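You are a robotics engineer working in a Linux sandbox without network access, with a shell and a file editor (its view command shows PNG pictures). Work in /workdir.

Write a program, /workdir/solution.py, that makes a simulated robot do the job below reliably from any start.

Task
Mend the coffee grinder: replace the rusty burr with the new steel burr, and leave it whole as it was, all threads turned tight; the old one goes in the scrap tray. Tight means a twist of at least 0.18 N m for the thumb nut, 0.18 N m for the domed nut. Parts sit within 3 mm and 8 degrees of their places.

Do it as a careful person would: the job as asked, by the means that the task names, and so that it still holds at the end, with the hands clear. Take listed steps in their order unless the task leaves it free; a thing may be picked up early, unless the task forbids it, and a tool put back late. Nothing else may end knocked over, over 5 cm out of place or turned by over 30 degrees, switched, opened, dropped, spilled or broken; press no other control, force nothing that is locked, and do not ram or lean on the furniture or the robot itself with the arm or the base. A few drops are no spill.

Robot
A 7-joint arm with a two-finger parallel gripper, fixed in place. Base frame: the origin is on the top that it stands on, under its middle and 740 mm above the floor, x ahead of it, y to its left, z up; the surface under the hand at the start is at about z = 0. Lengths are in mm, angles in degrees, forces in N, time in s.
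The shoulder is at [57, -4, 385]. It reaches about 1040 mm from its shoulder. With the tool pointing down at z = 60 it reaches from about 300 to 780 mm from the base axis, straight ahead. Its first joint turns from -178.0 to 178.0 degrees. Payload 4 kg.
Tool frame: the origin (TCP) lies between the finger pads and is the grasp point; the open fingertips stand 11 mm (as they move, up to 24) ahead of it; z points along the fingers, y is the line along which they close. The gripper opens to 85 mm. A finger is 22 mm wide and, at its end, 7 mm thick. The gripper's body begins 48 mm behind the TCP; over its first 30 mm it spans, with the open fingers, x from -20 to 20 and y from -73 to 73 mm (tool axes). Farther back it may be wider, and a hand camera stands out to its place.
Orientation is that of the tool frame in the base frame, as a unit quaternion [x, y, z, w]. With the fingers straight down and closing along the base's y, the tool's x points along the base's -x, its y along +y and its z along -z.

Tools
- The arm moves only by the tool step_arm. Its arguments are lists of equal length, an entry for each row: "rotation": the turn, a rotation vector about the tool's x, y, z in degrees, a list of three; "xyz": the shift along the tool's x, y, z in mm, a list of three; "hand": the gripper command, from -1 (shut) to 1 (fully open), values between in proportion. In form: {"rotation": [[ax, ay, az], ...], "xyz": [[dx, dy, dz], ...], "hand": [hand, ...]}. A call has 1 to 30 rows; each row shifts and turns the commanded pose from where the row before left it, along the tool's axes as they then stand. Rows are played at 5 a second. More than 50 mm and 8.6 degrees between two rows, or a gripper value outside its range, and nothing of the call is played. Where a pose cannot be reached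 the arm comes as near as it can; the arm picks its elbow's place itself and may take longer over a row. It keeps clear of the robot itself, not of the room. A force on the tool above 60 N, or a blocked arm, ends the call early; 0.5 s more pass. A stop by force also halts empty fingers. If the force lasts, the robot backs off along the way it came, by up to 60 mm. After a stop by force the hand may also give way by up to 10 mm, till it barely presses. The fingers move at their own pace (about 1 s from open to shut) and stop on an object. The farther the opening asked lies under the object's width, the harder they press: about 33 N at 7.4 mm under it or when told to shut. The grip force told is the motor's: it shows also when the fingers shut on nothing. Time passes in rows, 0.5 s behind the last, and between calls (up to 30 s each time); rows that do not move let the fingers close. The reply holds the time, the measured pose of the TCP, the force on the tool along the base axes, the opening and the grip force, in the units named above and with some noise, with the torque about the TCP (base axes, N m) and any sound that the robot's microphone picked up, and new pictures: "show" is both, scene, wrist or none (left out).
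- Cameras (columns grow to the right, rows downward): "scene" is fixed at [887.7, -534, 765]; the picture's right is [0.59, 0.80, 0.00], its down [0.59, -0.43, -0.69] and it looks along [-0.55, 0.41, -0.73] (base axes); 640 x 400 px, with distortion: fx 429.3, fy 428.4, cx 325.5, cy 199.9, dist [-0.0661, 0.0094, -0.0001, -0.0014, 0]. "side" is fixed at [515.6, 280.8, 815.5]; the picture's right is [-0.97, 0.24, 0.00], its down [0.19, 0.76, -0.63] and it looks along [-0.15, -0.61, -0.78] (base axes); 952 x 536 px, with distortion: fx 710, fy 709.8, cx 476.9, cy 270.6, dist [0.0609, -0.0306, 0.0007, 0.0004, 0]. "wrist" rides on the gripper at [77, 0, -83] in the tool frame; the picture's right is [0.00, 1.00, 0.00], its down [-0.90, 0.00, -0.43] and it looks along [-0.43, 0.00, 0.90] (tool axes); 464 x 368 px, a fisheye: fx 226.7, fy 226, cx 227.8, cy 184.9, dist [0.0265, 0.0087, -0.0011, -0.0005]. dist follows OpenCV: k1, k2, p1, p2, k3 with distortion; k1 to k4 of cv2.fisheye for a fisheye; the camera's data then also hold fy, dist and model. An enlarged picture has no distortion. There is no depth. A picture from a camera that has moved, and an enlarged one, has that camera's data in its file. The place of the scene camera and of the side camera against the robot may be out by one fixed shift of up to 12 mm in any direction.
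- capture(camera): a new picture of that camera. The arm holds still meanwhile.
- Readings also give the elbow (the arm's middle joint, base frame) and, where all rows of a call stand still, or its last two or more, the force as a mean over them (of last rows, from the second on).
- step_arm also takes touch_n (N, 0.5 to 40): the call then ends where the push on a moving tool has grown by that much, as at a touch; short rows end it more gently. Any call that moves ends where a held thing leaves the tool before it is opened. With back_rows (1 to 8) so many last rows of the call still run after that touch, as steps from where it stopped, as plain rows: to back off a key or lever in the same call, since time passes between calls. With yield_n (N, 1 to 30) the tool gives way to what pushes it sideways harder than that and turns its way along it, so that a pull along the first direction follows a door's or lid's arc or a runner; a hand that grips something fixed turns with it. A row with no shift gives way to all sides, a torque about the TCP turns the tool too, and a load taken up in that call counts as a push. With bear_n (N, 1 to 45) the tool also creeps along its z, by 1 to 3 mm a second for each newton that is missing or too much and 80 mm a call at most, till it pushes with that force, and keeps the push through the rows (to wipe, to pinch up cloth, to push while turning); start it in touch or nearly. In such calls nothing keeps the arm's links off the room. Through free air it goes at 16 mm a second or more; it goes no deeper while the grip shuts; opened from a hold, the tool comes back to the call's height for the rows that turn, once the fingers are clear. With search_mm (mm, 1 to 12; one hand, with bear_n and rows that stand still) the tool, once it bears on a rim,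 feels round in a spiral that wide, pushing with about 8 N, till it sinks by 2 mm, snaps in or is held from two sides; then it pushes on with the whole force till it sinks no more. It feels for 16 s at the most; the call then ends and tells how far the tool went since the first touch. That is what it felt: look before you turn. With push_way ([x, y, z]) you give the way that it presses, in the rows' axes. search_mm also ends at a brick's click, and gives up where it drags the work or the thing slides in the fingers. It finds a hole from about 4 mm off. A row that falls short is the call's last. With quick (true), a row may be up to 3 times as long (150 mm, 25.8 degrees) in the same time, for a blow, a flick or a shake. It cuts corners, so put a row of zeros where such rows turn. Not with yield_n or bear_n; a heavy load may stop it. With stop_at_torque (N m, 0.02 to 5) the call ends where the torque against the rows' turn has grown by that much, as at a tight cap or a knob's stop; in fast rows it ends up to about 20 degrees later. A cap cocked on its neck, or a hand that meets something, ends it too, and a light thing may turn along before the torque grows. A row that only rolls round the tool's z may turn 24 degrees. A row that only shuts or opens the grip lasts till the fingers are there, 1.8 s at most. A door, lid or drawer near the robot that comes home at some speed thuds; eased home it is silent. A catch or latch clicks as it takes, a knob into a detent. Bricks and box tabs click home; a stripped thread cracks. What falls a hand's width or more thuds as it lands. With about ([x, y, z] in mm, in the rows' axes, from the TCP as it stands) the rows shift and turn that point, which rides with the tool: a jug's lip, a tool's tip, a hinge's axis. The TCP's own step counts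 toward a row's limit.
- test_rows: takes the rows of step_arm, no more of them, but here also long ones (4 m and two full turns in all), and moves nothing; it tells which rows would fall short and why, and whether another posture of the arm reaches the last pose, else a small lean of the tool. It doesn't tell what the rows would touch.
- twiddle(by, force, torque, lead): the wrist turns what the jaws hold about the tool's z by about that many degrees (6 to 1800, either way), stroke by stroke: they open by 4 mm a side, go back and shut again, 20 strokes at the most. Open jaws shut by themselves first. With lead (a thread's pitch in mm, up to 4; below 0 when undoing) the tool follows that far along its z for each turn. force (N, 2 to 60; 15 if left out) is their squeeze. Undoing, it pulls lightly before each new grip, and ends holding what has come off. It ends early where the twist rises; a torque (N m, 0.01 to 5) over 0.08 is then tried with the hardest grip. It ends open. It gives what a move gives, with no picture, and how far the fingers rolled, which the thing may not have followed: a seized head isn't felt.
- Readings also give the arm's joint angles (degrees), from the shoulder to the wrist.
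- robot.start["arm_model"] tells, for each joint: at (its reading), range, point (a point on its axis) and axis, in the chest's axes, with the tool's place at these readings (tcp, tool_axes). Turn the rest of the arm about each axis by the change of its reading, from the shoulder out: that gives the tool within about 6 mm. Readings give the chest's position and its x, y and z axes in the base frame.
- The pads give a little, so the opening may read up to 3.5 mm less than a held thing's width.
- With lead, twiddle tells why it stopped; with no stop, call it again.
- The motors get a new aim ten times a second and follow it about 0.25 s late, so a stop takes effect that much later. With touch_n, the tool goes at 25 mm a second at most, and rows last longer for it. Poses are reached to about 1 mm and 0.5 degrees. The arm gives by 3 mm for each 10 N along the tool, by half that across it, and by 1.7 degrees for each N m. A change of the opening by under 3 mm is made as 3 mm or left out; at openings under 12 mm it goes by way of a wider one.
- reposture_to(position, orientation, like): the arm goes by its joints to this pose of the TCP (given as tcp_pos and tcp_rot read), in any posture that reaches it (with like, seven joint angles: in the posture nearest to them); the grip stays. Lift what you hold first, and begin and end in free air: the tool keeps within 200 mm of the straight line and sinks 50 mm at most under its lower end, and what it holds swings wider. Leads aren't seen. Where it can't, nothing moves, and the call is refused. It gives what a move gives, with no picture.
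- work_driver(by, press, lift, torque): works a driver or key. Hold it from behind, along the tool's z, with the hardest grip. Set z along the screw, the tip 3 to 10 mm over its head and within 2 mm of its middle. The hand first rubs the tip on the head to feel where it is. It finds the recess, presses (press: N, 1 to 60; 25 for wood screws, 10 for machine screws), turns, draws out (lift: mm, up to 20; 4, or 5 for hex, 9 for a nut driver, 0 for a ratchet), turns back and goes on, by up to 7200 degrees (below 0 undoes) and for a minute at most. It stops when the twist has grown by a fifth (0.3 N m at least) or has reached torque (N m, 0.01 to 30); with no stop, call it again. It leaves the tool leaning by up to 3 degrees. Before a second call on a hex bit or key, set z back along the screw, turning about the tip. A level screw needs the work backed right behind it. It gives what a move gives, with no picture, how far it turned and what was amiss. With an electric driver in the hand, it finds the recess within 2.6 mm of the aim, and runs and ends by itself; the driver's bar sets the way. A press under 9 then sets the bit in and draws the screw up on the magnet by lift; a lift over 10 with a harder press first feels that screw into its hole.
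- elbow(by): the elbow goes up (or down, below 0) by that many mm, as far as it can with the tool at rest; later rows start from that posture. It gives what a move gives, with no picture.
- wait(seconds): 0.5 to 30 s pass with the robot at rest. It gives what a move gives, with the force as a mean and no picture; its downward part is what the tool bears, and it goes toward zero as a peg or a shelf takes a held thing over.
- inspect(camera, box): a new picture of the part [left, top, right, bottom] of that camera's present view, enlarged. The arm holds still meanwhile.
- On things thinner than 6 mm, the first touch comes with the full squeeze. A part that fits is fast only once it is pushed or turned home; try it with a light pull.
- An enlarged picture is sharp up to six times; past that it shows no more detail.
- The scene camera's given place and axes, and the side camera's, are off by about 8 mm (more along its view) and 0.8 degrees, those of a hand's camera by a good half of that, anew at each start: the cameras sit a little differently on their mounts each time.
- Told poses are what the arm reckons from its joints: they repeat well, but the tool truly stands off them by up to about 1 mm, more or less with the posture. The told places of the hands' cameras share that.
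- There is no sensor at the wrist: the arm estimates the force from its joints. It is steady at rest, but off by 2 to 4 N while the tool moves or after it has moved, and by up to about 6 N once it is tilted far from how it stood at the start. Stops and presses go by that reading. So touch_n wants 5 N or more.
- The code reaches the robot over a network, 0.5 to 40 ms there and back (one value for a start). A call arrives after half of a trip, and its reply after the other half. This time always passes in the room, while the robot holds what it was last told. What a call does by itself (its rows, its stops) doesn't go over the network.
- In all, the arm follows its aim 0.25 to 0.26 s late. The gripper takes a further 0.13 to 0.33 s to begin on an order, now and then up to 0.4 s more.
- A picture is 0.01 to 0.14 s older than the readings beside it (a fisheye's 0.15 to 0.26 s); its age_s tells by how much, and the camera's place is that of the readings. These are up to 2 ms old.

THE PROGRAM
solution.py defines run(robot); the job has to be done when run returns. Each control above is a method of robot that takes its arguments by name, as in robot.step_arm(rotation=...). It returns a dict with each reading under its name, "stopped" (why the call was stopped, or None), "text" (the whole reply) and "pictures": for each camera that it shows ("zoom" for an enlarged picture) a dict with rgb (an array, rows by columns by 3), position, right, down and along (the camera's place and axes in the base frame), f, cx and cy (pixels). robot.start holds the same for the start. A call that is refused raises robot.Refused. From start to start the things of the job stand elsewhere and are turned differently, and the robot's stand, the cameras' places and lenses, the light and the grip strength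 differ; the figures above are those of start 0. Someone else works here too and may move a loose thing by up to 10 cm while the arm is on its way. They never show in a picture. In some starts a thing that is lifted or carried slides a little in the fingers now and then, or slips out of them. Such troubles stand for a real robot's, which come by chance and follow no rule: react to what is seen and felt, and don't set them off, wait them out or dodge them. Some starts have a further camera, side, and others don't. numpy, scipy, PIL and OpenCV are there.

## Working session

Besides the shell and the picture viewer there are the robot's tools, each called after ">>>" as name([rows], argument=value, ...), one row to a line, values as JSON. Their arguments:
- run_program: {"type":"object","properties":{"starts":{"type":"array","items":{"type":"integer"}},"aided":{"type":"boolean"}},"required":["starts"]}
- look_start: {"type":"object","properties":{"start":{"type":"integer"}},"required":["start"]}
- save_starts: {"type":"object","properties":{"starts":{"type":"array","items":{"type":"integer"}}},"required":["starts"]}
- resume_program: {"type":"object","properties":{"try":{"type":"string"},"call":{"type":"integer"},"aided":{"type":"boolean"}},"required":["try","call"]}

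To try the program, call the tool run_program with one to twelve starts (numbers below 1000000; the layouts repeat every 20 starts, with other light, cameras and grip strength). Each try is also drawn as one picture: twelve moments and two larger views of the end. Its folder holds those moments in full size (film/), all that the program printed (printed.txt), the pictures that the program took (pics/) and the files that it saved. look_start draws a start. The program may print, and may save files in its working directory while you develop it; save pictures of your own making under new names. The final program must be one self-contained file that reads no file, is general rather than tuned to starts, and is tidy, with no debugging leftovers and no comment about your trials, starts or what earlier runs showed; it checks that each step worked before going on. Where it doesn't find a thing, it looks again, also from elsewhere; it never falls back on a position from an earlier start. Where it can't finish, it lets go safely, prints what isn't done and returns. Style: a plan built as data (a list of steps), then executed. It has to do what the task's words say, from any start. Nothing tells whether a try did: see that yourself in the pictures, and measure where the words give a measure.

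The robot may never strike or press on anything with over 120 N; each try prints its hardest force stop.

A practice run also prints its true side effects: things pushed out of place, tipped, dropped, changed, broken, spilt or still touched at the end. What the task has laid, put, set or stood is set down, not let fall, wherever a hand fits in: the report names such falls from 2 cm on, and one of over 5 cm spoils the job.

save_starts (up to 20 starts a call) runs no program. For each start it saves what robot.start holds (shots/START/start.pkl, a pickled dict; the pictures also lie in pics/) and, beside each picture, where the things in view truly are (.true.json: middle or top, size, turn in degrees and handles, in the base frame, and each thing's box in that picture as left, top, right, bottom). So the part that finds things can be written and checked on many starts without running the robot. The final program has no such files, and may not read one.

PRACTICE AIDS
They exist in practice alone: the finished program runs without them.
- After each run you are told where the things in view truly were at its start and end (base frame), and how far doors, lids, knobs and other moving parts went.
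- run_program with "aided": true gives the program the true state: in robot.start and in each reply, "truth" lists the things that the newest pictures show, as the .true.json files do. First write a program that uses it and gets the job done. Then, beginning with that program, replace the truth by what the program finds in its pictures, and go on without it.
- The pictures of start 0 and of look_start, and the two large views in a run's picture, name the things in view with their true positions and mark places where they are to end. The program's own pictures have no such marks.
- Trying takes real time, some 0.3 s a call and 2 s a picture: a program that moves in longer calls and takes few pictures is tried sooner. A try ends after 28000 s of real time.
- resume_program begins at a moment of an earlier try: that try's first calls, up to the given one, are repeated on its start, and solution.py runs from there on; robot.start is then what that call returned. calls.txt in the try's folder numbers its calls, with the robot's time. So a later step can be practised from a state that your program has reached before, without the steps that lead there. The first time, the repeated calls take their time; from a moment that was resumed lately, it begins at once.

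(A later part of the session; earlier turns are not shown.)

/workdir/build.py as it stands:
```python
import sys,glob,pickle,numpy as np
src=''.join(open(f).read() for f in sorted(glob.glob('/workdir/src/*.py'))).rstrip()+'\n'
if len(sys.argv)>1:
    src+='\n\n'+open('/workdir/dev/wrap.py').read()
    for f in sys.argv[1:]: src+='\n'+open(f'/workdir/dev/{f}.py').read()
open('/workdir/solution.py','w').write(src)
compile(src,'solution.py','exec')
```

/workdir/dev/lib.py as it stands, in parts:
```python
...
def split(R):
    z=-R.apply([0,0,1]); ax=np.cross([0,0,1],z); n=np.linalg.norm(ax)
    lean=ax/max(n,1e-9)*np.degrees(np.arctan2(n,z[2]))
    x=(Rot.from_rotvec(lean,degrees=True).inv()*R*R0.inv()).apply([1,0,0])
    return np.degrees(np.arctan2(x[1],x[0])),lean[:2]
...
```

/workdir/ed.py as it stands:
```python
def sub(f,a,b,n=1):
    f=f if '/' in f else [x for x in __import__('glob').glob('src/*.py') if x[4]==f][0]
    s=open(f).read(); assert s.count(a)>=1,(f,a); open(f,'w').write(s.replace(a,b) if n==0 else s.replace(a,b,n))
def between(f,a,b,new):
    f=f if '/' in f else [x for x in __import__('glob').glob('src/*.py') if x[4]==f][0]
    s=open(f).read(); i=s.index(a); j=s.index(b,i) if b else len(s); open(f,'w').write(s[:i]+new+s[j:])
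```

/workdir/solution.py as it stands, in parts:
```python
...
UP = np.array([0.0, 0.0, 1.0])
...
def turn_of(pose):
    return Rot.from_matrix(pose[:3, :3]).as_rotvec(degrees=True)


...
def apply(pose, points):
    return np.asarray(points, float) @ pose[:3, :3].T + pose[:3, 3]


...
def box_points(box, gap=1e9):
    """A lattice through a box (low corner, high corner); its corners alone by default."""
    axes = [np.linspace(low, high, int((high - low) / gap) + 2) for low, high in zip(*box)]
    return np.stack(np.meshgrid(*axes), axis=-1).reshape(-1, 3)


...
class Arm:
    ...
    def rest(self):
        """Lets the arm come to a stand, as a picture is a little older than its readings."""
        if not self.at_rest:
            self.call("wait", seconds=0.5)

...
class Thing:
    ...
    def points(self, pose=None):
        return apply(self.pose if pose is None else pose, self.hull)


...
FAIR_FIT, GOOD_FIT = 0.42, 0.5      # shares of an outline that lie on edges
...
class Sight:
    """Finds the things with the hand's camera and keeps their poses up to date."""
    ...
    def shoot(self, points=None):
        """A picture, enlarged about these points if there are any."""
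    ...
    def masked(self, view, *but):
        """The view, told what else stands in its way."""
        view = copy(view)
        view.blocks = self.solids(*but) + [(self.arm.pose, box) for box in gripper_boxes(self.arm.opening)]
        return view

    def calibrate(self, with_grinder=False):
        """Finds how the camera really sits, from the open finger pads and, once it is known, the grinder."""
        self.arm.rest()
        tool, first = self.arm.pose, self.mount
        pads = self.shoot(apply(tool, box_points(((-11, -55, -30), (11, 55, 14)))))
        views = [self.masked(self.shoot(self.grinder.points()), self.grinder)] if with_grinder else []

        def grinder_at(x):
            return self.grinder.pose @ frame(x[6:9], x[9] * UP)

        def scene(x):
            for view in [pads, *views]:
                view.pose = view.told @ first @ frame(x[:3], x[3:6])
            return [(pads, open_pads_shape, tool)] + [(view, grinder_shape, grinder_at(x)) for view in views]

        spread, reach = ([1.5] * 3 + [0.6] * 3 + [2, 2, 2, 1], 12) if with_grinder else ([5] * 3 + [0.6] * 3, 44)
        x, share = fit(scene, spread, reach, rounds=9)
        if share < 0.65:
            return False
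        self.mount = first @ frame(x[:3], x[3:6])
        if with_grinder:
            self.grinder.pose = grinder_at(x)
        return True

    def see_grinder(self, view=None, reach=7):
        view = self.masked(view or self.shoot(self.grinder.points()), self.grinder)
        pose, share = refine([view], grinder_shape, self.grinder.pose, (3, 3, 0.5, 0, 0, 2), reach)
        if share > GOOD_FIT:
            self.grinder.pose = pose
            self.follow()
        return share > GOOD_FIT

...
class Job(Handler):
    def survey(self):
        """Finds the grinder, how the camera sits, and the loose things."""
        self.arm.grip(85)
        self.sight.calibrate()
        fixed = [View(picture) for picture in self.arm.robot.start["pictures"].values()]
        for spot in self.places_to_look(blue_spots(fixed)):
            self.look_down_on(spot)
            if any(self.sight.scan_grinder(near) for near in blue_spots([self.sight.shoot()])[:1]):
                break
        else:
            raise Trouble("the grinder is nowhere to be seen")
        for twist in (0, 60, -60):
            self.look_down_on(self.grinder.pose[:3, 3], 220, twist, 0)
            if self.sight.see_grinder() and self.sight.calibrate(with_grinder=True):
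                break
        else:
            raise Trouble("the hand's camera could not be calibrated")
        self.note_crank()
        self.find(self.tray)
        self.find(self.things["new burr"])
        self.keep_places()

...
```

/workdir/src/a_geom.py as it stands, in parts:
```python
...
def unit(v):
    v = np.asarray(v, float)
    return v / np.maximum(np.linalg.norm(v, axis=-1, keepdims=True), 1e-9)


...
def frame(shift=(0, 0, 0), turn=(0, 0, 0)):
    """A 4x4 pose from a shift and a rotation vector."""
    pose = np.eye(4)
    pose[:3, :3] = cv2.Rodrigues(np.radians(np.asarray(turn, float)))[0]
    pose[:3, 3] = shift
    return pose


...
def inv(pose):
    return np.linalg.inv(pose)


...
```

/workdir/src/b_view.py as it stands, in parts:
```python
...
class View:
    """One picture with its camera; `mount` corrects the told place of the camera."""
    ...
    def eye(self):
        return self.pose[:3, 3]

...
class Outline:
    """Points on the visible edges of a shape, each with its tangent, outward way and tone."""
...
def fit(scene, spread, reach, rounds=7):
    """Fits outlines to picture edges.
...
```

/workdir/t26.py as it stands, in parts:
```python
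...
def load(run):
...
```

```bash
cd /workdir && python3 - <<'EOF'
import ast,re,collections
s=open('solution.py').read(); t=ast.parse(s)
words=collections.Counter(re.findall(r'[A-Za-z_]\w*',s))
names=set()
for n in ast.walk(t):
    if isinstance(n,(ast.FunctionDef,ast.ClassDef)): names.add(n.name)
    elif isinstance(n,ast.Name) and isinstance(n.ctx,ast.Store): names.add(n.id)
    elif isinstance(n,ast.alias): names.add(n.asname or n.name)
    elif isinstance(n,ast.Attribute) and isinstance(n.ctx,ast.Store): names.add(n.attr)
print('used once:',[n for n in names if words[n]<2])
for f in ast.walk(t):
    if isinstance(f,ast.FunctionDef):
        st={n.id for n in ast.walk(f) if isinstance(n,ast.Name) and isinstance(n.ctx,ast.Store)}|{a.arg for a in f.args.args}
        ld={n.id for n in ast.walk(f) if isinstance(n,ast.Name) and isinstance(n.ctx,ast.Load)}
        if st-ld-{'_','self'}: print(f.name, st-ld-{'_','self'})
print(len(s.split('\n')),'lines; longest',max(map(len,s.split('\n'))))
print(re.findall(r'open\(|pickle|truth|log\(|sleep|import \w+',s))
EOF
grep -n "#" solution.py | cut -c1-150
```

```text
used once: ['run', '__post_init__']
open_pads_shape {'eye'}
tray_shape {'eye'}
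1705 lines; longest 120
['import copy', 'import dataclass', 'import reduce', 'import chain', 'import Callable', 'import cv2', 'import numpy', 'import binary_fill_holes', 'import Rotation', 'log(']
18:# ---------------------------------------------------------------- geometry (mm, degrees)
144:# ---------------------------------------------------------------- pictures and outline fitting
349:# ---------------------------------------------------------------- shapes of the parts
350:# A shape takes the eye's place in the part's frame and lists the edges that show from there.
351:# A part's frame has its origin in the middle of the underside and z along its hole.
354:THUMB_NUT = ((8, 0), (8, 4), (13.2, 5.4), (13.2, 15))        # profiles: (radius, z) from the underside up
522:# ---------------------------------------------------------------- the arm
703:# ---------------------------------------------------------------- the things of the job
706:PADS = 16.0             # the part of the pads that grips lies this far ahead of the TCP
713:    boxes: list                     # what it fills, in its own frame
714:    hull: np.ndarray = None         # points of its surface; those of the boxes by default
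715:    symmetry: int = 180             # the least turn that leaves it looking the same; 0 if it is round
716:    rests: tuple = ((0, 0, 0),)     # the turns in which it can lie on the board: the proper one, then by likelihood
717:    redness: tuple = (-1.0, 1.0)    # the range in which its colour lies
718:    pose: np.ndarray = None         # in the base frame, once it has been seen
719:    lost: bool = False              # it has fallen, and has not been seen since
740:    seat: np.ndarray = None         # its place in the grinder's frame
741:    entry: float = 161.0            # height of the tip that it goes over, in the grinder's frame
742:    grip_z: float = 10.2            # the middle of the pads stands this far over its underside
743:    width: float = 22.0             # between the pads
744:    spare_grips: tuple = ()         # further (spin, point) by which it can be taken when it lies awkwardly
745:    thread: float = 0.0             # how far it is screwed down
747:    raised: float = 0.0             # how far it stands over its seat while it is mounted
748:    place: np.ndarray = None        # where it is to be set down on the board
749:    hold: np.ndarray = None         # its pose in the tool frame while it is held
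803:# ---------------------------------------------------------------- seeing
805:FAIR_FIT, GOOD_FIT = 0.42, 0.5      # shares of an outline that lie on edges
806:CELL = 4.0                          # the width of a cell in the map of the felt
1050:# ---------------------------------------------------------------- taking, carrying and setting down
1052:READY = 38.0            # the opening with which the fingers go round a part
1053:SQUEEZE = 4.0           # a part is carried with the opening set this far under its width
1054:STAND_OFF = 45.0        # the fingers come and go along their own line over this length
1056:TOPPLE = 20.0           # a part that is let go farther than this from its proper rest may fall over
1346:# ---------------------------------------------------------------- the steps
1351:PRESS = 2.5             # mm of push on a nut, which keeps the loose grinder from turning along
1352:FIRM_TWIST = 0.3        # N m, well over the 0.18 that is asked
1674:# ---------------------------------------------------------------- the plan
```

>>> run_program(starts=[69,70,72,73,74,75,76,77,78,79,81,91])

```text
start 69: the program ran to its end; ended at 1524 s after 1164 calls; force stops 0; side effects: none; picture: runs/034_start69/film.png
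truly, at the start (base frame, mm): new steel burr middle [587.0, -75.0, 30.0], turned -130.0 degrees; bridge bar middle [654.0, 25.0, 119.0], turned 45.0 degrees; grinder crank middle [680.0, -1.0, 150.0], turned 45.0 degrees; thumb nut middle [610.0, -19.0, 132.0], turned 45.0 degrees; thumb nut middle [698.0, 69.0, 132.0], turned 45.0 degrees; domed nut middle [654.0, 25.0, 160.0], turned 45.0 degrees; rusty burr middle [654.0, 25.0, 90.0], turned 45.0 degrees; mend scrap top [761.0, 161.0, 13.0], turned 41.0 degrees; blue coffee grinder middle [654.0, 25.0, 85.0], turned 45.0 degrees
truly, at the end (base frame, mm): new steel burr middle [658.0, 29.0, 90.0], turned -120.0 degrees; bridge bar middle [659.0, 29.0, 119.0], turned 45.0 degrees; grinder crank middle [683.0, 3.0, 150.0], turned 45.0 degrees; thumb nut middle [614.0, -15.0, 132.0], turned -12.0 degrees; thumb nut middle [702.0, 73.0, 132.0], turned -19.0 degrees; domed nut middle [658.0, 29.0, 160.0], turned -101.0 degrees; rusty burr middle [764.0, 163.0, 34.0], turned 60.0 degrees; mend scrap top [764.0, 163.0, 13.0], turned 41.0 degrees; blue coffee grinder middle [658.0, 29.0, 85.0], turned 45.0 degrees; grey project board middle [671.0, 13.0, 5.0], turned 45.0 degrees; scrap tray middle [764.0, 163.0, 21.0], turned 41.0 degrees
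The grinder is mended.

start 70: the program ran to its end; ended at 1443 s after 1149 calls; force stops 0; side effects: none; picture: runs/034_start70/film.png
truly, at the start (base frame, mm): new steel burr middle [1.0, -268.0, 30.0], turned 34.0 degrees; bridge bar middle [202.0, -407.0, 119.0], turned -45.0 degrees; grinder crank middle [176.0, -432.0, 150.0], turned -45.0 degrees; thumb nut middle [158.0, -363.0, 132.0], turned -45.0 degrees; thumb nut middle [245.0, -450.0, 132.0], turned -45.0 degrees; domed nut middle [202.0, -407.0, 160.0], turned -45.0 degrees; rusty burr middle [202.0, -407.0, 90.0], turned -45.0 degrees; mend scrap top [328.0, -492.0, 13.0], turned 22.0 degrees; blue coffee grinder middle [202.0, -407.0, 85.0], turned -45.0 degrees; scrap tray middle [328.0, -492.0, 21.0], turned 22.0 degrees; grey project board middle [187.0, -421.0, 5.0], turned -45.0 degrees
truly, at the end (base frame, mm): new steel burr middle [206.0, -405.0, 90.0], turned 73.0 degrees; bridge bar middle [206.0, -406.0, 119.0], turned -45.0 degrees; grinder crank middle [181.0, -431.0, 150.0], turned -45.0 degrees; thumb nut middle [162.0, -361.0, 132.0], turned -167.0 degrees; thumb nut middle [250.0, -449.0, 132.0], turned -101.0 degrees; domed nut middle [206.0, -405.0, 160.0], turned 180.0 degrees; rusty burr middle [332.0, -495.0, 34.0], turned -32.0 degrees; mend scrap top [330.0, -493.0, 13.0], turned 22.0 degrees; blue coffee grinder middle [206.0, -405.0, 85.0], turned -45.0 degrees; grey project board middle [189.0, -421.0, 5.0], turned -45.0 degrees; scrap tray middle [330.0, -493.0, 21.0], turned 22.0 degrees
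The grinder is mended.

start 72: the program ran to its end; ended at 1425 s after 1124 calls; force stops 0; side effects: none; picture: runs/034_start72/film.png
truly, at the start (base frame, mm): new steel burr middle [456.0, 379.0, 30.0], turned 175.0 degrees; bridge bar middle [345.0, 480.0, 119.0], turned 90.0 degrees; grinder crank middle [382.0, 480.0, 150.0], turned 90.0 degrees; thumb nut middle [345.0, 418.0, 132.0], turned 90.0 degrees; thumb nut middle [345.0, 542.0, 132.0], turned 90.0 degrees; domed nut middle [345.0, 480.0, 160.0], turned 90.0 degrees; rusty burr middle [345.0, 480.0, 90.0], turned 90.0 degrees; mend scrap top [325.0, 652.0, 13.0], turned 86.0 degrees
truly, at the end (base frame, mm): new steel burr middle [341.0, 479.0, 90.0], turned -161.0 degrees; bridge bar middle [342.0, 480.0, 119.0], turned 90.0 degrees; grinder crank middle [378.0, 479.0, 150.0], turned 90.0 degrees; thumb nut middle [341.0, 417.0, 132.0], turned -51.0 degrees; thumb nut middle [341.0, 541.0, 132.0], turned 8.0 degrees; domed nut middle [341.0, 479.0, 160.0], turned 46.0 degrees; rusty burr middle [324.0, 636.0, 34.0], turned 111.0 degrees; mend scrap top [324.0, 652.0, 13.0], turned 86.0 degrees; blue coffee grinder middle [341.0, 479.0, 85.0], turned 90.0 degrees; grey project board middle [364.0, 480.0, 5.0], turned 90.0 degrees; scrap tray middle [324.0, 652.0, 21.0], turned 86.0 degrees
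Trouble: the rusty burr slipped out of the fingers.
The grinder is mended.

start 73: the program ran to its end; ended at 1502 s after 1204 calls; force stops 0; side effects: none; picture: runs/034_start73/film.png
truly, at the start (base frame, mm): new steel burr middle [349.0, -162.0, 30.0], turned 173.0 degrees; bridge bar middle [380.0, -45.0, 119.0], turned 0.0 degrees; grinder crank middle [380.0, -82.0, 150.0], turned 0.0 degrees; thumb nut middle [318.0, -45.0, 132.0], turned 0.0 degrees; thumb nut middle [442.0, -45.0, 132.0], turned 0.0 degrees; domed nut middle [380.0, -45.0, 160.0], turned 0.0 degrees; rusty burr middle [380.0, -45.0, 90.0], turned 0.0 degrees; mend scrap top [552.0, -25.0, 13.0], turned -4.0 degrees; blue coffee grinder middle [380.0, -45.0, 85.0], turned 0.0 degrees
truly, at the end (base frame, mm): new steel burr middle [379.0, -49.0, 90.0], turned -160.0 degrees; bridge bar middle [380.0, -50.0, 119.0], turned 0.0 degrees; grinder crank middle [379.0, -85.0, 150.0], turned 0.0 degrees; thumb nut middle [317.0, -49.0, 132.0], turned 44.0 degrees; thumb nut middle [441.0, -49.0, 132.0], turned -129.0 degrees; domed nut middle [379.0, -49.0, 160.0], turned -154.0 degrees; rusty burr middle [552.0, -27.0, 34.0], turned 16.0 degrees; mend scrap top [553.0, -26.0, 13.0], turned -4.0 degrees; blue coffee grinder middle [379.0, -49.0, 85.0], turned 0.0 degrees; grey project board middle [381.0, -66.0, 5.0], turned 0.0 degrees; scrap tray middle [553.0, -26.0, 21.0], turned -4.0 degrees
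The grinder is mended.

start 74: the program ran to its end; ended at 1483 s after 1187 calls; force stops 0; side effects: none; picture: runs/034_start74/film.png
truly, at the start (base frame, mm): new steel burr middle [498.0, -182.0, 30.0], turned 51.0 degrees; bridge bar middle [583.0, 25.0, 119.0], turned 45.0 degrees; grinder crank middle [609.0, -1.0, 150.0], turned 45.0 degrees; thumb nut middle [540.0, -19.0, 132.0], turned 45.0 degrees; thumb nut middle [627.0, 69.0, 132.0], turned 45.0 degrees; domed nut middle [583.0, 25.0, 160.0], turned 45.0 degrees; rusty burr middle [583.0, 25.0, 90.0], turned 45.0 degrees; mend scrap top [691.0, 161.0, 13.0], turned 41.0 degrees; blue coffee grinder middle [583.0, 25.0, 85.0], turned 45.0 degrees; grey project board middle [598.0, 11.0, 5.0], turned 45.0 degrees; scrap tray middle [691.0, 161.0, 21.0], turned 41.0 degrees
truly, at the end (base frame, mm): new steel burr middle [586.0, 24.0, 90.0], turned 82.0 degrees; bridge bar middle [586.0, 23.0, 119.0], turned 45.0 degrees; grinder crank middle [610.0, -2.0, 150.0], turned 45.0 degrees; thumb nut middle [541.0, -21.0, 132.0], turned -91.0 degrees; thumb nut middle [629.0, 67.0, 132.0], turned -7.0 degrees; domed nut middle [585.0, 23.0, 160.0], turned -113.0 degrees; rusty burr middle [692.0, 161.0, 34.0], turned 60.0 degrees; mend scrap top [692.0, 160.0, 13.0], turned 41.0 degrees; blue coffee grinder middle [585.0, 23.0, 85.0], turned 45.0 degrees; grey project board middle [599.0, 10.0, 5.0], turned 45.0 degrees; scrap tray middle [692.0, 160.0, 21.0], turned 41.0 degrees
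The grinder is mended.

start 75: the program ran to its end; ended at 1521 s after 1179 calls; force stops 0; side effects: none; picture: runs/034_start75/film.png
truly, at the start (base frame, mm): new steel burr middle [576.0, -87.0, 30.0], turned -175.0 degrees; bridge bar middle [654.0, 25.0, 119.0], turned 45.0 degrees; grinder crank middle [680.0, -1.0, 150.0], turned 45.0 degrees; thumb nut middle [610.0, -19.0, 132.0], turned 45.0 degrees; thumb nut middle [698.0, 69.0, 132.0], turned 45.0 degrees; domed nut middle [654.0, 25.0, 160.0], turned 45.0 degrees; rusty burr middle [654.0, 25.0, 90.0], turned 45.0 degrees; mend scrap top [761.0, 161.0, 13.0], turned 41.0 degrees; blue coffee grinder middle [654.0, 25.0, 85.0], turned 45.0 degrees
truly, at the end (base frame, mm): new steel burr middle [656.0, 24.0, 90.0], turned -170.0 degrees; bridge bar middle [656.0, 24.0, 119.0], turned 45.0 degrees; grinder crank middle [681.0, -1.0, 150.0], turned 45.0 degrees; thumb nut middle [612.0, -21.0, 132.0], turned -93.0 degrees; thumb nut middle [699.0, 68.0, 132.0], turned -8.0 degrees; domed nut middle [655.0, 24.0, 160.0], turned -96.0 degrees; rusty burr middle [752.0, 150.0, 34.0], turned 58.0 degrees; mend scrap top [763.0, 160.0, 13.0], turned 41.0 degrees; blue coffee grinder middle [655.0, 24.0, 85.0], turned 45.0 degrees; grey project board middle [669.0, 11.0, 5.0], turned 45.0 degrees; scrap tray middle [763.0, 160.0, 21.0], turned 41.0 degrees
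The grinder is mended.

start 76: the program ran to its end; ended at 1391 s after 1153 calls; force stops 0; side effects: none; picture: runs/034_start76/film.png
truly, at the start (base frame, mm): new steel burr middle [300.0, -31.0, 30.0], turned 73.0 degrees; bridge bar middle [430.0, -95.0, 119.0], turned 0.0 degrees; grinder crank middle [430.0, -132.0, 150.0], turned 0.0 degrees; thumb nut middle [368.0, -95.0, 132.0], turned 0.0 degrees; thumb nut middle [492.0, -95.0, 132.0], turned 0.0 degrees; domed nut middle [430.0, -95.0, 160.0], turned 0.0 degrees; rusty burr middle [430.0, -95.0, 90.0], turned 0.0 degrees; mend scrap top [602.0, -75.0, 13.0], turned -4.0 degrees; blue coffee grinder middle [430.0, -95.0, 85.0], turned 0.0 degrees; grey project board middle [430.0, -115.0, 5.0], turned 0.0 degrees
truly, at the end (base frame, mm): new steel burr middle [432.0, -94.0, 90.0], turned 64.0 degrees; bridge bar middle [432.0, -94.0, 119.0], turned -1.0 degrees; grinder crank middle [430.0, -130.0, 150.0], turned -1.0 degrees; thumb nut middle [369.0, -93.0, 132.0], turned -139.0 degrees; thumb nut middle [493.0, -95.0, 132.0], turned -112.0 degrees; domed nut middle [431.0, -94.0, 160.0], turned -110.0 degrees; rusty burr middle [603.0, -76.0, 34.0], turned 16.0 degrees; mend scrap top [604.0, -75.0, 13.0], turned -4.0 degrees; blue coffee grinder middle [431.0, -94.0, 85.0], turned -1.0 degrees; grey project board middle [432.0, -115.0, 5.0], turned 0.0 degrees; scrap tray middle [604.0, -75.0, 21.0], turned -4.0 degrees
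The grinder is mended.

start 77: the program ran to its end; ended at 162 s after 157 calls; force stops 0; side effects: none; picture: runs/034_start77/film.png
truly, at the start (base frame, mm): new steel burr middle [285.0, -208.0, 30.0], turned 13.0 degrees; bridge bar middle [480.0, -195.0, 119.0], turned 0.0 degrees; grinder crank middle [480.0, -232.0, 150.0], turned 0.0 degrees; thumb nut middle [418.0, -195.0, 132.0], turned 0.0 degrees; thumb nut middle [542.0, -195.0, 132.0], turned 0.0 degrees; domed nut middle [480.0, -195.0, 160.0], turned 0.0 degrees; rusty burr middle [480.0, -195.0, 90.0], turned 0.0 degrees; mend scrap top [652.0, -175.0, 13.0], turned -4.0 degrees
truly, at the end (base frame, mm): new steel burr middle [285.0, -208.0, 30.0], turned 13.0 degrees; bridge bar middle [480.0, -195.0, 119.0], turned 0.0 degrees; grinder crank middle [480.0, -232.0, 150.0], turned 0.0 degrees; thumb nut middle [418.0, -195.0, 132.0], turned 0.0 degrees; thumb nut middle [542.0, -195.0, 132.0], turned 0.0 degrees; domed nut middle [480.0, -195.0, 160.0], turned 0.0 degrees; rusty burr middle [480.0, -195.0, 90.0], turned 0.0 degrees; mend scrap top [652.0, -175.0, 13.0], turned -4.0 degrees; blue coffee grinder middle [480.0, -195.0, 85.0], turned 0.0 degrees; grey project board middle [480.0, -215.0, 5.0], turned 0.0 degrees; scrap tray middle [652.0, -175.0, 21.0], turned -4.0 degrees
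Trouble: the hand's camera could not be calibrated.
Trouble: the hand's camera could not be calibrated.
Trouble: the hand's camera could not be calibrated.
Trouble: the hand's camera could not be calibrated.
Trouble: the hand's camera could not be calibrated.
Trouble: the hand's camera could not be calibrated.
Not done: survey; take off domed nut; take off crank; take off first thumb nut; take off second thumb nut; take off bridge; scrap rusty burr; put on new burr; put on bridge; put on first thumb nut; put on second thumb nut; put on crank; put on domed nut; check scrapped rusty burr; check seated first thumb nut, second thumb nut, crank, domed nut; hands clear.

start 78: the program ran to its end; ended at 1562 s after 1249 calls; force stops 0; side effects: none; picture: runs/034_start78/film.png
truly, at the start (base frame, mm): new steel burr middle [391.0, 288.0, 30.0], turned 86.0 degrees; bridge bar middle [445.0, 480.0, 119.0], turned 90.0 degrees; grinder crank middle [482.0, 480.0, 150.0], turned 90.0 degrees; thumb nut middle [445.0, 418.0, 132.0], turned 90.0 degrees; thumb nut middle [445.0, 542.0, 132.0], turned 90.0 degrees; domed nut middle [445.0, 480.0, 160.0], turned 90.0 degrees; rusty burr middle [445.0, 480.0, 90.0], turned 90.0 degrees; mend scrap top [446.0, 639.0, 13.0], turned -10.0 degrees; blue coffee grinder middle [445.0, 480.0, 85.0], turned 90.0 degrees; grey project board middle [465.0, 480.0, 5.0], turned 90.0 degrees
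truly, at the end (base frame, mm): new steel burr middle [451.0, 479.0, 90.0], turned 86.0 degrees; bridge bar middle [451.0, 478.0, 119.0], turned 93.0 degrees; grinder crank middle [487.0, 479.0, 150.0], turned 93.0 degrees; thumb nut middle [453.0, 416.0, 132.0], turned -44.0 degrees; thumb nut middle [448.0, 540.0, 132.0], turned 28.0 degrees; domed nut middle [451.0, 478.0, 160.0], turned -82.0 degrees; rusty burr middle [450.0, 643.0, 34.0], turned 102.0 degrees; mend scrap top [448.0, 640.0, 13.0], turned -10.0 degrees; blue coffee grinder middle [451.0, 478.0, 85.0], turned 93.0 degrees; grey project board middle [467.0, 481.0, 5.0], turned 90.0 degrees; scrap tray middle [448.0, 640.0, 21.0], turned -10.0 degrees
Trouble: the new burr slipped out of the fingers.
The grinder is mended.

start 79: the program ran to its end; ended at 1469 s after 1216 calls; force stops 0; side effects: none; picture: runs/034_start79/film.png
truly, at the start (base frame, mm): new steel burr middle [222.0, -219.0, 30.0], turned 29.0 degrees; bridge bar middle [430.0, -145.0, 119.0], turned 0.0 degrees; grinder crank middle [430.0, -182.0, 150.0], turned 0.0 degrees; thumb nut middle [368.0, -145.0, 132.0], turned 0.0 degrees; thumb nut middle [492.0, -145.0, 132.0], turned 0.0 degrees; domed nut middle [430.0, -145.0, 160.0], turned 0.0 degrees; rusty burr middle [430.0, -145.0, 90.0], turned 0.0 degrees; mend scrap top [602.0, -125.0, 13.0], turned -4.0 degrees; blue coffee grinder middle [430.0, -145.0, 85.0], turned 0.0 degrees; grey project board middle [430.0, -165.0, 5.0], turned 0.0 degrees
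truly, at the end (base frame, mm): new steel burr middle [425.0, -146.0, 90.0], turned 67.0 degrees; bridge bar middle [425.0, -145.0, 119.0], turned 2.0 degrees; grinder crank middle [426.0, -181.0, 150.0], turned 2.0 degrees; thumb nut middle [363.0, -147.0, 132.0], turned 96.0 degrees; thumb nut middle [487.0, -143.0, 132.0], turned -70.0 degrees; domed nut middle [425.0, -145.0, 160.0], turned -158.0 degrees; rusty burr middle [601.0, -127.0, 34.0], turned 21.0 degrees; mend scrap top [602.0, -124.0, 13.0], turned -4.0 degrees; blue coffee grinder middle [425.0, -145.0, 85.0], turned 2.0 degrees; grey project board middle [430.0, -164.0, 5.0], turned 0.0 degrees; scrap tray middle [602.0, -124.0, 21.0], turned -4.0 degrees
The grinder is mended.

start 81: the program ran to its end; ended at 1542 s after 1181 calls; force stops 0; side effects: none; picture: runs/034_start81/film.png
truly, at the start (base frame, mm): new steel burr middle [741.0, -225.0, 30.0], turned 171.0 degrees; bridge bar middle [682.0, -53.0, 119.0], turned 135.0 degrees; grinder crank middle [708.0, -27.0, 150.0], turned 135.0 degrees; thumb nut middle [726.0, -97.0, 132.0], turned 135.0 degrees; thumb nut middle [639.0, -9.0, 132.0], turned 135.0 degrees; domed nut middle [682.0, -53.0, 160.0], turned 135.0 degrees; rusty burr middle [682.0, -53.0, 90.0], turned 135.0 degrees; mend scrap top [547.0, 54.0, 13.0], turned 131.0 degrees; scrap tray middle [547.0, 54.0, 21.0], turned 131.0 degrees; blue coffee grinder middle [682.0, -53.0, 85.0], turned 135.0 degrees; grey project board middle [696.0, -39.0, 5.0], turned 135.0 degrees; yellow t-shirt middle [306.0, 208.0, 22.0], its own corners (two of the hem, then the upper outer ends) [[325.0, 259.0, 3.0], [308.0, 200.0, 2.0], [239.0, 228.0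, 1.0], [419.0, 157.0, 1.0]], the middle of its top edge [299.0, 150.0, 2.0], 22% lying open
truly, at the end (base frame, mm): new steel burr middle [682.0, -58.0, 90.0], turned 174.0 degrees; bridge bar middle [683.0, -58.0, 119.0], turned 135.0 degrees; grinder crank middle [708.0, -33.0, 150.0], turned 136.0 degrees; thumb nut middle [727.0, -101.0, 132.0], turned 35.0 degrees; thumb nut middle [638.0, -15.0, 132.0], turned 160.0 degrees; domed nut middle [683.0, -58.0, 160.0], turned 13.0 degrees; rusty burr middle [547.0, 53.0, 34.0], turned 152.0 degrees; mend scrap top [548.0, 51.0, 13.0], turned 131.0 degrees; blue coffee grinder middle [683.0, -58.0, 85.0], turned 136.0 degrees; grey project board middle [697.0, -42.0, 5.0], turned 135.0 degrees; scrap tray middle [548.0, 51.0, 21.0], turned 131.0 degrees
The grinder is mended.

start 91: the program ran to its end; ended at 1615 s after 1266 calls; force stops 0; side effects: none; picture: runs/034_start91/film.png
truly, at the start (base frame, mm): new steel burr middle [453.0, 230.0, 27.0], turned -103.0 degrees; bridge bar middle [445.0, 480.0, 119.0], turned 90.0 degrees; grinder crank middle [482.0, 480.0, 150.0], turned 90.0 degrees; thumb nut middle [445.0, 418.0, 132.0], turned 90.0 degrees; thumb nut middle [445.0, 542.0, 132.0], turned 90.0 degrees; domed nut middle [445.0, 480.0, 160.0], turned 90.0 degrees; rusty burr middle [445.0, 480.0, 90.0], turned 90.0 degrees; mend scrap top [425.0, 652.0, 13.0], turned 86.0 degrees; blue coffee grinder middle [445.0, 480.0, 85.0], turned 90.0 degrees; grey project board middle [465.0, 480.0, 5.0], turned 90.0 degrees; scrap tray middle [425.0, 652.0, 21.0], turned 86.0 degrees
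truly, at the end (base frame, mm): new steel burr middle [445.0, 484.0, 90.0], turned -81.0 degrees; bridge bar middle [446.0, 485.0, 119.0], turned 89.0 degrees; grinder crank middle [481.0, 484.0, 150.0], turned 90.0 degrees; thumb nut middle [445.0, 422.0, 132.0], turned -42.0 degrees; thumb nut middle [446.0, 546.0, 132.0], turned 38.0 degrees; domed nut middle [445.0, 484.0, 160.0], turned -49.0 degrees; rusty burr middle [425.0, 640.0, 34.0], turned 101.0 degrees; mend scrap top [426.0, 655.0, 13.0], turned 86.0 degrees; blue coffee grinder middle [445.0, 484.0, 85.0], turned 90.0 degrees; grey project board middle [466.0, 483.0, 5.0], turned 90.0 degrees; scrap tray middle [426.0, 655.0, 21.0], turned 86.0 degrees
Trouble: the domed nut slipped out of the fingers.
The grinder is mended.
```

```bash
cd /workdir; cp solution.py solution_034.bak; ls runs/034_start77/pics | head -30; head -30 runs/034_start77/calls.txt; cat runs/034_start77/pics/$(ls runs/034_start77/pics | grep zoom.json | head -1); grep -h "calibrate" runs/033_start*/log.txt | grep fit | cut -c1-150
```

```text
000_scene.json
000_scene.png
000_side.json
000_side.png
000_wrist.json
000_wrist.png
003_zoom.json
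003_zoom.png
007_wrist.json
007_wrist.png
008_wrist.json
008_wrist.png
009_zoom.json
009_zoom.png
010_zoom.json
010_zoom.png
011_zoom.json
011_zoom.png
015_wrist.json
015_wrist.png
016_wrist.json
016_wrist.png
017_zoom.json
017_zoom.png
018_zoom.json
018_zoom.png
019_zoom.json
019_zoom.png
023_zoom.json
023_zoom.png
1 0.9 s step_arm
2 2.0 s wait
3 2.0 s inspect
4 7.9 s step_arm
5 8.9 s wait
6 8.9 s capture
7 9.0 s capture
8 10.6 s inspect
9 10.7 s inspect
10 10.8 s inspect
11 13.0 s step_arm
12 14.0 s wait
13 14.0 s capture
14 14.1 s capture
15 15.6 s inspect
16 15.8 s inspect
17 15.8 s inspect
18 18.2 s step_arm
19 19.2 s wait
20 19.2 s inspect
21 22.2 s step_arm
22 23.2 s wait
23 23.2 s inspect
24 26.9 s step_arm
25 27.9 s wait
26 27.9 s inspect
27 29.7 s step_arm
28 31.4 s step_arm
29 32.5 s wait
30 32.5 s inspect
{"position": [427.6, 218.4, 502.1], "right": [0.0013, 1.0, 0.0021], "down": [0.9027, -0.002, 0.4302], "along": [0.4302, 0.0013, -0.9027], "f": 293.9, "cx": 233.8, "cy": 110.6, "age_s": 0.186}   fit#1 calibrate<survey<g open_pads v=1 q=0.99 x=[-0.38,3.82,-4.04,-0.2,0.19,-0.2] at=[527.8,-128.7,387.0] yaw=179.9 tilt=180.0 
   fit#5 calibrate<survey<g grinder v=2 q=1.00 x=[-0.33,-0.1,-0.18,0.0,-0.02,0.02,0.3,0.31,0.1,-0.02] at=[429.78,-95.49,-0.13] yaw=-0.1 tilt=0.0 
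   fit#1 calibrate<survey<g open_pads v=1 q=1.00 x=[-3.82,1.09,-1.84,-0.22,-0.16,0.25] at=[315.6,-330.6,403.2] yaw=180.0 tilt=180.0 
   fit#5 calibrate<survey<g grinder v=2 q=0.99 x=[-0.6,0.35,-0.1,-0.02,0.04,-0.06,-0.14,0.56,0.27,0.08] at=[479.82,-194.99,0.5] yaw=0.1 tilt=0.0 
   fit#1 calibrate<survey<g open_pads v=1 q=0.98 x=[1.67,-3.41,-3.47,0.34,-0.01,0.04] at=[103.6,411.0,375.6] yaw=180.0 tilt=179.9 
   fit#5 calibrate<survey<g grinder v=2 q=0.99 x=[-0.14,-0.1,-0.25,-0.01,-0.1,0.09,0.45,0.29,0.18,-0.12] at=[445.05,480.25,0.63] yaw=90.0 tilt=0.0 
   fit#1 calibrate<survey<g open_pads v=1 q=0.93 x=[3.92,0.43,-0.63,-0.03,0.18,-0.36] at=[304.3,-332.4,379.5] yaw=-179.9 tilt=180.0 
   fit#5 calibrate<survey<g grinder v=2 q=0.98 x=[0.16,-0.25,-0.28,0.17,-0.01,0.04,0.81,-0.48,-0.1,-0.03] at=[430.06,-144.7,-0.27] yaw=0.2 tilt=0.0 
   fit#1 calibrate<survey<g open_pads v=1 q=0.99 x=[-1.51,-0.98,-2.86,-0.41,0.17,0.03] at=[413.2,-310.9,418.1] yaw=180.0 tilt=180.0 
   fit#5 calibrate<survey<g grinder v=2 q=0.99 x=[-0.02,0.13,0.53,0.08,-0.06,-0.07,0.1,0.25,-0.55,0.05] at=[479.18,-194.98,-0.16] yaw=0.1 tilt=0.0 
   fit#1 calibrate<survey<g open_pads v=1 q=1.00 x=[-2.55,-0.57,-4.79,0.6,0.07,-0.26] at=[396.4,324.3,332.2] yaw=180.0 tilt=180.0 
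   fit#5 calibrate<survey<g grinder v=2 q=0.99 x=[0.0,-0.32,-0.11,-0.06,0.04,-0.01,-0.01,-0.26,0.02,0.02] at=[654.2,24.63,0.1] yaw=45.0 tilt=0.0 
   fit#1 calibrate<survey<g open_pads v=1 q=0.99 x=[0.35,-2.14,-1.53,0.36,0.11,0.07] at=[543.1,-21.7,319.8] yaw=180.0 tilt=180.0 
   fit#5 calibrate<survey<g grinder v=2 q=0.96 x=[0.0,-0.32,-0.02,-0.18,0.0,-0.05,-0.22,0.25,0.27,0.1] at=[445.03,380.19,-0.02] yaw=90.1 tilt=0.0 
   fit#1 calibrate<survey<g open_pads v=1 q=0.99 x=[2.71,-0.16,-12.21,-0.03,0.07,0.16] at=[332.9,317.4,372.2] yaw=180.0 tilt=180.0 
   fit#5 calibrate<survey<g grinder v=2 q=0.97 x=[-0.46,-0.14,-0.14,0.15,0.0,-0.06,0.86,-0.17,-0.26,0.11] at=[653.98,25.32,0.5] yaw=45.0 tilt=0.0 
   fit#1 calibrate<survey<g open_pads v=1 q=0.99 x=[-0.34,-0.08,-6.51,0.15,-0.01,-0.52] at=[3.2,459.9,320.8] yaw=180.0 tilt=180.0 
   fit#5 calibrate<survey<g grinder v=2 q=0.99 x=[0.09,-0.26,0.03,-0.06,-0.0,0.12,-0.11,-0.09,-0.05,-0.11] at=[445.03,479.98,0.05] yaw=89.9 tilt=0.0 
   fit#1 calibrate<survey<g open_pads v=1 q=1.00 x=[-6.56,-3.69,-10.42,0.3,-0.07,-0.13] at=[355.2,327.7,385.8] yaw=180.0 tilt=180.0 
   fit#5 calibrate<survey<g grinder v=2 q=0.99 x=[-0.28,-0.02,0.04,0.08,0.16,0.0,0.22,-0.52,-0.2,0.04] at=[430.01,5.07,-0.3] yaw=0.0 tilt=0.0 
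   fit#1 calibrate<survey<g open_pads v=1 q=0.93 x=[-0.82,-1.0,8.14,0.53,-0.04,0.01] at=[448.3,238.8,409.4] yaw=-179.9 tilt=180.0 
   fit#5 calibrate<survey<g grinder v=2 q=0.99 x=[0.06,0.28,0.29,-0.06,0.13,0.04,-0.87,-0.03,-0.15,-0.02] at=[654.28,25.7,0.49] yaw=45.2 tilt=0.0 
   fit#1 calibrate<survey<g open_pads v=1 q=0.99 x=[-0.44,-2.25,-10.43,0.37,0.02,0.42] at=[505.0,200.5,322.0] yaw=180.0 tilt=180.0 
   fit#5 calibrate<survey<g grinder v=2 q=0.98 x=[-0.13,-0.07,-0.01,-0.07,0.09,-0.05,-0.3,-0.12,-0.0,0.07] at=[479.65,-195.29,-0.09] yaw=0.1 tilt=0.0 
```

```bash
cd /workdir && cat > t40.py <<'EOF'
import json,sys,importlib.util,numpy as np,cv2
exec(open('solution_034.bak').read())
def pic(d,n):
    p=json.load(open(f'{d}/pics/{n}.json')); p['rgb']=cv2.imread(f'{d}/pics/{n}.png')[...,::-1]; return p
ON=np.eye(4); ON[:3,:3]=np.column_stack([[0,1,0],unit([-0.9027,0,-0.4302]),unit([-0.4302,0,0.9027])]); ON[:3,3]=[77,0,-83]
def cal(p,first=np.eye(4),spread=[5]*3+[0.6]*3,reach=44):
    v=View(p); tool=v.told@inv(ON)
    def scene(x):
        v.pose=v.told@first@frame(x[:3],x[3:6]); return [(v,open_pads_shape,tool)]
    x,q=fit(scene,spread,reach,9); scene(x); return x,q,v,tool
def draw(v,tool):
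    im=cv2.resize(v.rgb[...,::-1].astype(np.uint8),None,fx=1.5,fy=1.5)
    for p in Outline(open_pads_shape,v,tool).pixels: cv2.circle(im,tuple((p*1.5).astype(int).tolist()),1,(0,0,255),-1)
    return im
if __name__=='__main__':
    d='runs/034_start77'; ims=[]
    for n in ('003_zoom','023_zoom'):
        x,q,v,tool=cal(pic(d,n)); print(n,x.round(2),q); ims.append(draw(v,tool))
    w=cv2.imread(d+'/pics/007_wrist.png'); ims.append(cv2.resize(w,(int(w.shape[1]*ims[0].shape[0]/w.shape[0]),ims[0].shape[0])))
    cv2.imwrite('v40.png',np.hstack(ims))
EOF
python3 t40.py
```

```text
003_zoom [-1.91  2.83 14.86  0.38  0.08  0.28] 0.991847813129425
023_zoom [ 1.52  1.55  9.6   0.21 -0.47  0.38] 0.651258111000061
```

View /workdir/v40.png

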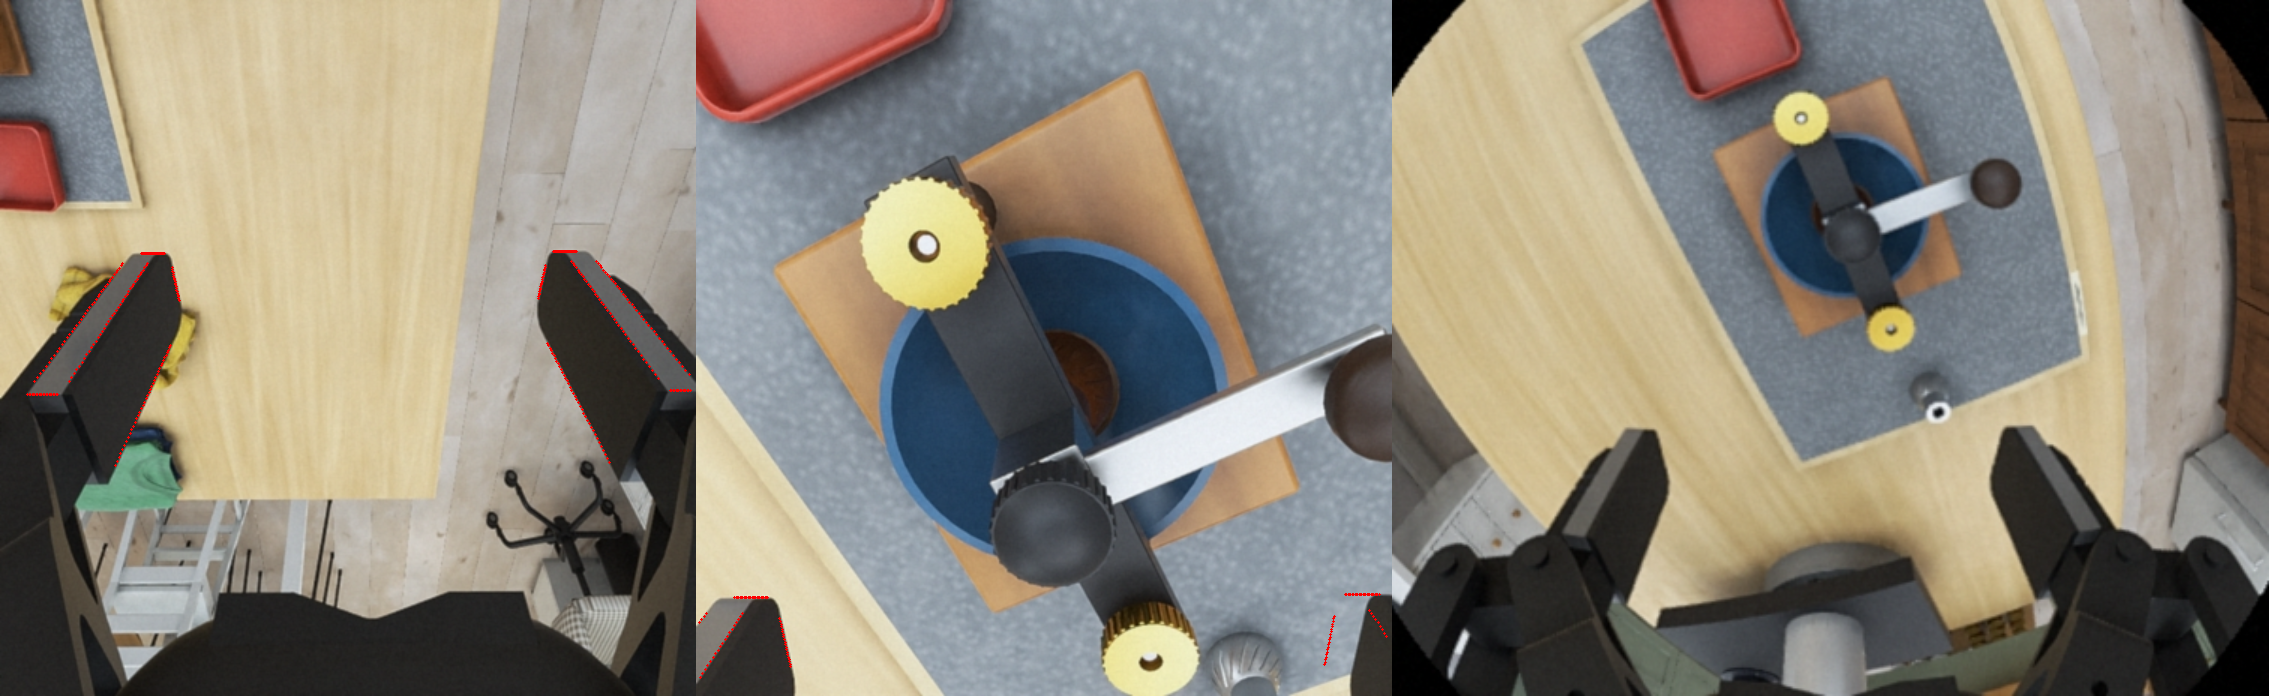

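>>> save_starts(starts=[77])

```text
shots/77: start.pkl, pics/000_scene.true.json, pics/000_wrist.true.json, pics/000_side.true.json
```

```bash
cd /workdir && cat > t41.py <<'EOF'
from t40 import *
import t40,pickle
s=pickle.load(open('shots/77/start.pkl','rb'))
T=frame(s['tcp_pos'],Rot.from_quat(s['tcp_rot']).as_rotvec(degrees=True))
on=inv(T)@View(s['pictures']['wrist']).told
print((inv(ON)@on).round(4)); t40.ON=on
d='runs/034_start77'
x,q,v,tool=cal(pic(d,'003_zoom')); print(x.round(2),q)
EOF
python3 t41.py; ls runs/034_start77/pics | grep png | tr '\n' ' '
```

```text
[[ 1.000e+00 -1.100e-03 -7.000e-04  6.720e-02]
 [ 1.100e-03  1.000e+00 -1.000e-04  5.290e-01]
 [ 7.000e-04  1.000e-04  1.000e+00 -4.126e-01]
 [ 0.000e+00  0.000e+00  0.000e+00  1.000e+00]]
[-1.89  7.41  4.37  0.31  0.05  0.17] 0.47283822298049927
000_scene.png 000_side.png 000_wrist.png 003_zoom.png 007_wrist.png 008_wrist.png 009_zoom.png 010_zoom.png 011_zoom.png 015_wrist.png 016_wrist.png 017_zoom.png 018_zoom.png 019_zoom.png 023_zoom.png 027_zoom.png 030_zoom.png 035_zoom.png 039_wrist.png 040_wrist.png 041_zoom.png 042_zoom.png 043_zoom.png 047_wrist.png 048_wrist.png 049_zoom.png 050_zoom.png 054_zoom.png 057_zoom.png 061_zoom.png 066_zoom.png 069_wrist.png 070_wrist.png 071_zoom.png 073_zoom.png 074_zoom.png 077_wrist.png 078_wrist.png 079_zoom.png 080_zoom.png 084_zoom.png 088_zoom.png 091_zoom.png 096_zoom.png 100_wrist.png 101_wrist.png 102_zoom.png 103_zoom.png 104_zoom.png 108_wrist.png 109_wrist.png 110_zoom.png 111_zoom.png 115_zoom.png 118_zoom.png 122_zoom.png 127_zoom.png 130_wrist.png 131_wrist.png 132_zoom.png 133_zoom.png 134_zoom.png 138_wrist.png 139_wrist.png 140_zoom.png 141_zoom.png 144_zoom.png 148_zoom.png 151_zoom.png 156_zoom.png 159_wrist.png 160_wrist.png 161_zoom.png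 163_zoom.png 164_zoom.png 167_wrist.png 168_wrist.png 169_zoom.png 170_zoom.png 174_zoom.png 177_zoom.png 181_zoom.png 
```

```bash
cd /workdir && cat > /tmp/e3.py <<'EOF'
from ed import *
between('f','    def calibrate(self','    def see_grinder','''    def look_at_pads(self):
        self.arm.rest()
        return self.shoot(apply(self.arm.pose, box_points(((-11, -55, -30), (11, 55, 14)))))

    def calibrate_roughly(self):
        """Finds how the camera really sits from the open finger pads, starting from one guess after another."""
        pads, best = self.look_at_pads(), GOOD_FIT
        for guess in product((0, -6, 6), (0, -6, 6), (0, -10, 10, -20, 20)):
            def scene(x):
                pads.pose = pads.told @ frame(guess + x[:3], x[3:])
                return [(pads, open_pads_shape, self.arm.pose)]

            x, share = fit(scene, [5] * 3 + [0.6] * 3, 44, rounds=9)
            if share > best:
                best, self.mount = share, frame(guess + x[:3], x[3:])
            if best > 0.9:
                return

    def calibrate(self):
        """Refines how the camera sits, from the open finger pads and the grinder together."""
        pads, view = self.look_at_pads(), self.masked(self.shoot(self.grinder.points()), self.grinder)

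        def grinder_at(x):
            return self.grinder.pose @ frame(x[6:9], x[9] * UP)

        def scene(x):
            for each in (pads, view):
                each.pose = each.told @ self.mount @ frame(x[:3], x[3:6])
            return [(pads, open_pads_shape, self.arm.pose), (view, grinder_shape, grinder_at(x))]

        x, share = fit(scene, [1.5] * 3 + [0.6] * 3 + [2, 2, 2, 1], 12, rounds=9)
        if share < 0.65:
            return False
        self.mount, self.grinder.pose = self.mount @ frame(x[:3], x[3:6]), grinder_at(x)
        return True

''')
sub('h','self.sight.calibrate()','self.sight.calibrate_roughly()')
sub('h','self.sight.calibrate(with_grinder=True)','self.sight.calibrate()')
EOF
PYTHONPATH=/workdir python3 /tmp/e3.py; python3 build.py
cat > t42.py <<'EOF'
import json,glob,sys,types
exec(open('solution.py').read())
def pic(d,n):
    p=json.load(open(f'{d}/pics/{n}.json')); p['rgb']=cv2.imread(f'{d}/pics/{n}.png')[...,::-1]; return p
ON=np.eye(4); ON[:3,:3]=np.column_stack([[0,1,0],unit([-0.9027,0,-0.4302]),unit([-0.4302,0,0.9027])]); ON[:3,3]=[77,0,-83]; ON=ON@frame((0.07,0.53,-0.41))
seen={}
for d in sorted(glob.glob('runs/0[123]*_start*')):
    try:
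        if open(d+'/calls.txt').read().split('\n')[2].endswith('inspect') and abs(json.load(open(d+'/pics/003_zoom.json'))['f']-300)<120: seen[d.split('start')[1]]=d
    except Exception: pass
N=[0]; f0=fit
def fit(*a,**k): N[0]+=1; x,q=f0(*a,**k); Q.append(q); return x,q
def cal(p,err):
    v=View(p); tool=v.told@inv(ON); v.told=v.told@err
    s=types.SimpleNamespace(look_at_pads=lambda:v,arm=types.SimpleNamespace(pose=tool),mount=np.eye(4)); N[0]=0; Q.clear()
    Sight.calibrate_roughly(s); return err@s.mount,N[0],max(Q)
Q=[]; rng=np.random.default_rng(int(sys.argv[1])); M=[];E=[];C=[]
for k,d in list(seen.items())[int(sys.argv[1])::2]:
    p=pic(d,'003_zoom'); m,n,q=cal(p,np.eye(4)); M.append([*m[:3,3],*turn_of(m)])
    if n>1: print(k,'base needed',n,round(q,2),m[:3,3].round(1))
    for _ in range(5):
        off=rng.uniform(-1,1,6)*[9,9,24,1,1,1]
        m2,n,q=cal(p,m@inv(frame(off[:3],off[3:]))); e=inv(m)@m2; E.append([*e[:3,3],*turn_of(e)]); C.append(n)
        if np.linalg.norm(e[:3,3])>2.5: print(k,'off',off.round(1),'err',np.round(E[-1],1),n,round(q,2))
print(len(M),'sd',np.std(M,0).round(2),'max',np.abs(M).max(0).round(1)); print(len(E),'err max',np.abs(E).max(0).round(1),'fits',np.percentile(C,[50,90,100]))
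EOF
(OMP_NUM_THREADS=1 timeout 560 python3 t42.py 0 > /tmp/o0 2>&1 & OMP_NUM_THREADS=1 timeout 560 python3 t42.py 1 > /tmp/o1 2>&1; wait); cat /tmp/o0 /tmp/o1
```

```text
31 sd [2.46 2.65 4.63 0.31 0.26 0.25] max [6.4 8.3 9.6 0.7 0.6 0.6]
155 err max [0.5 0.2 0.1 0.1 0.2 0.1] fits [1. 3. 5.]
31 sd [2.58 2.84 6.52 0.26 0.28 0.25] max [ 6.9  6.8 15.3  0.6  0.9  0.7]
155 err max [0.5 0.3 0.1 0.2 0.2 0.1] fits [1. 3. 5.]
```

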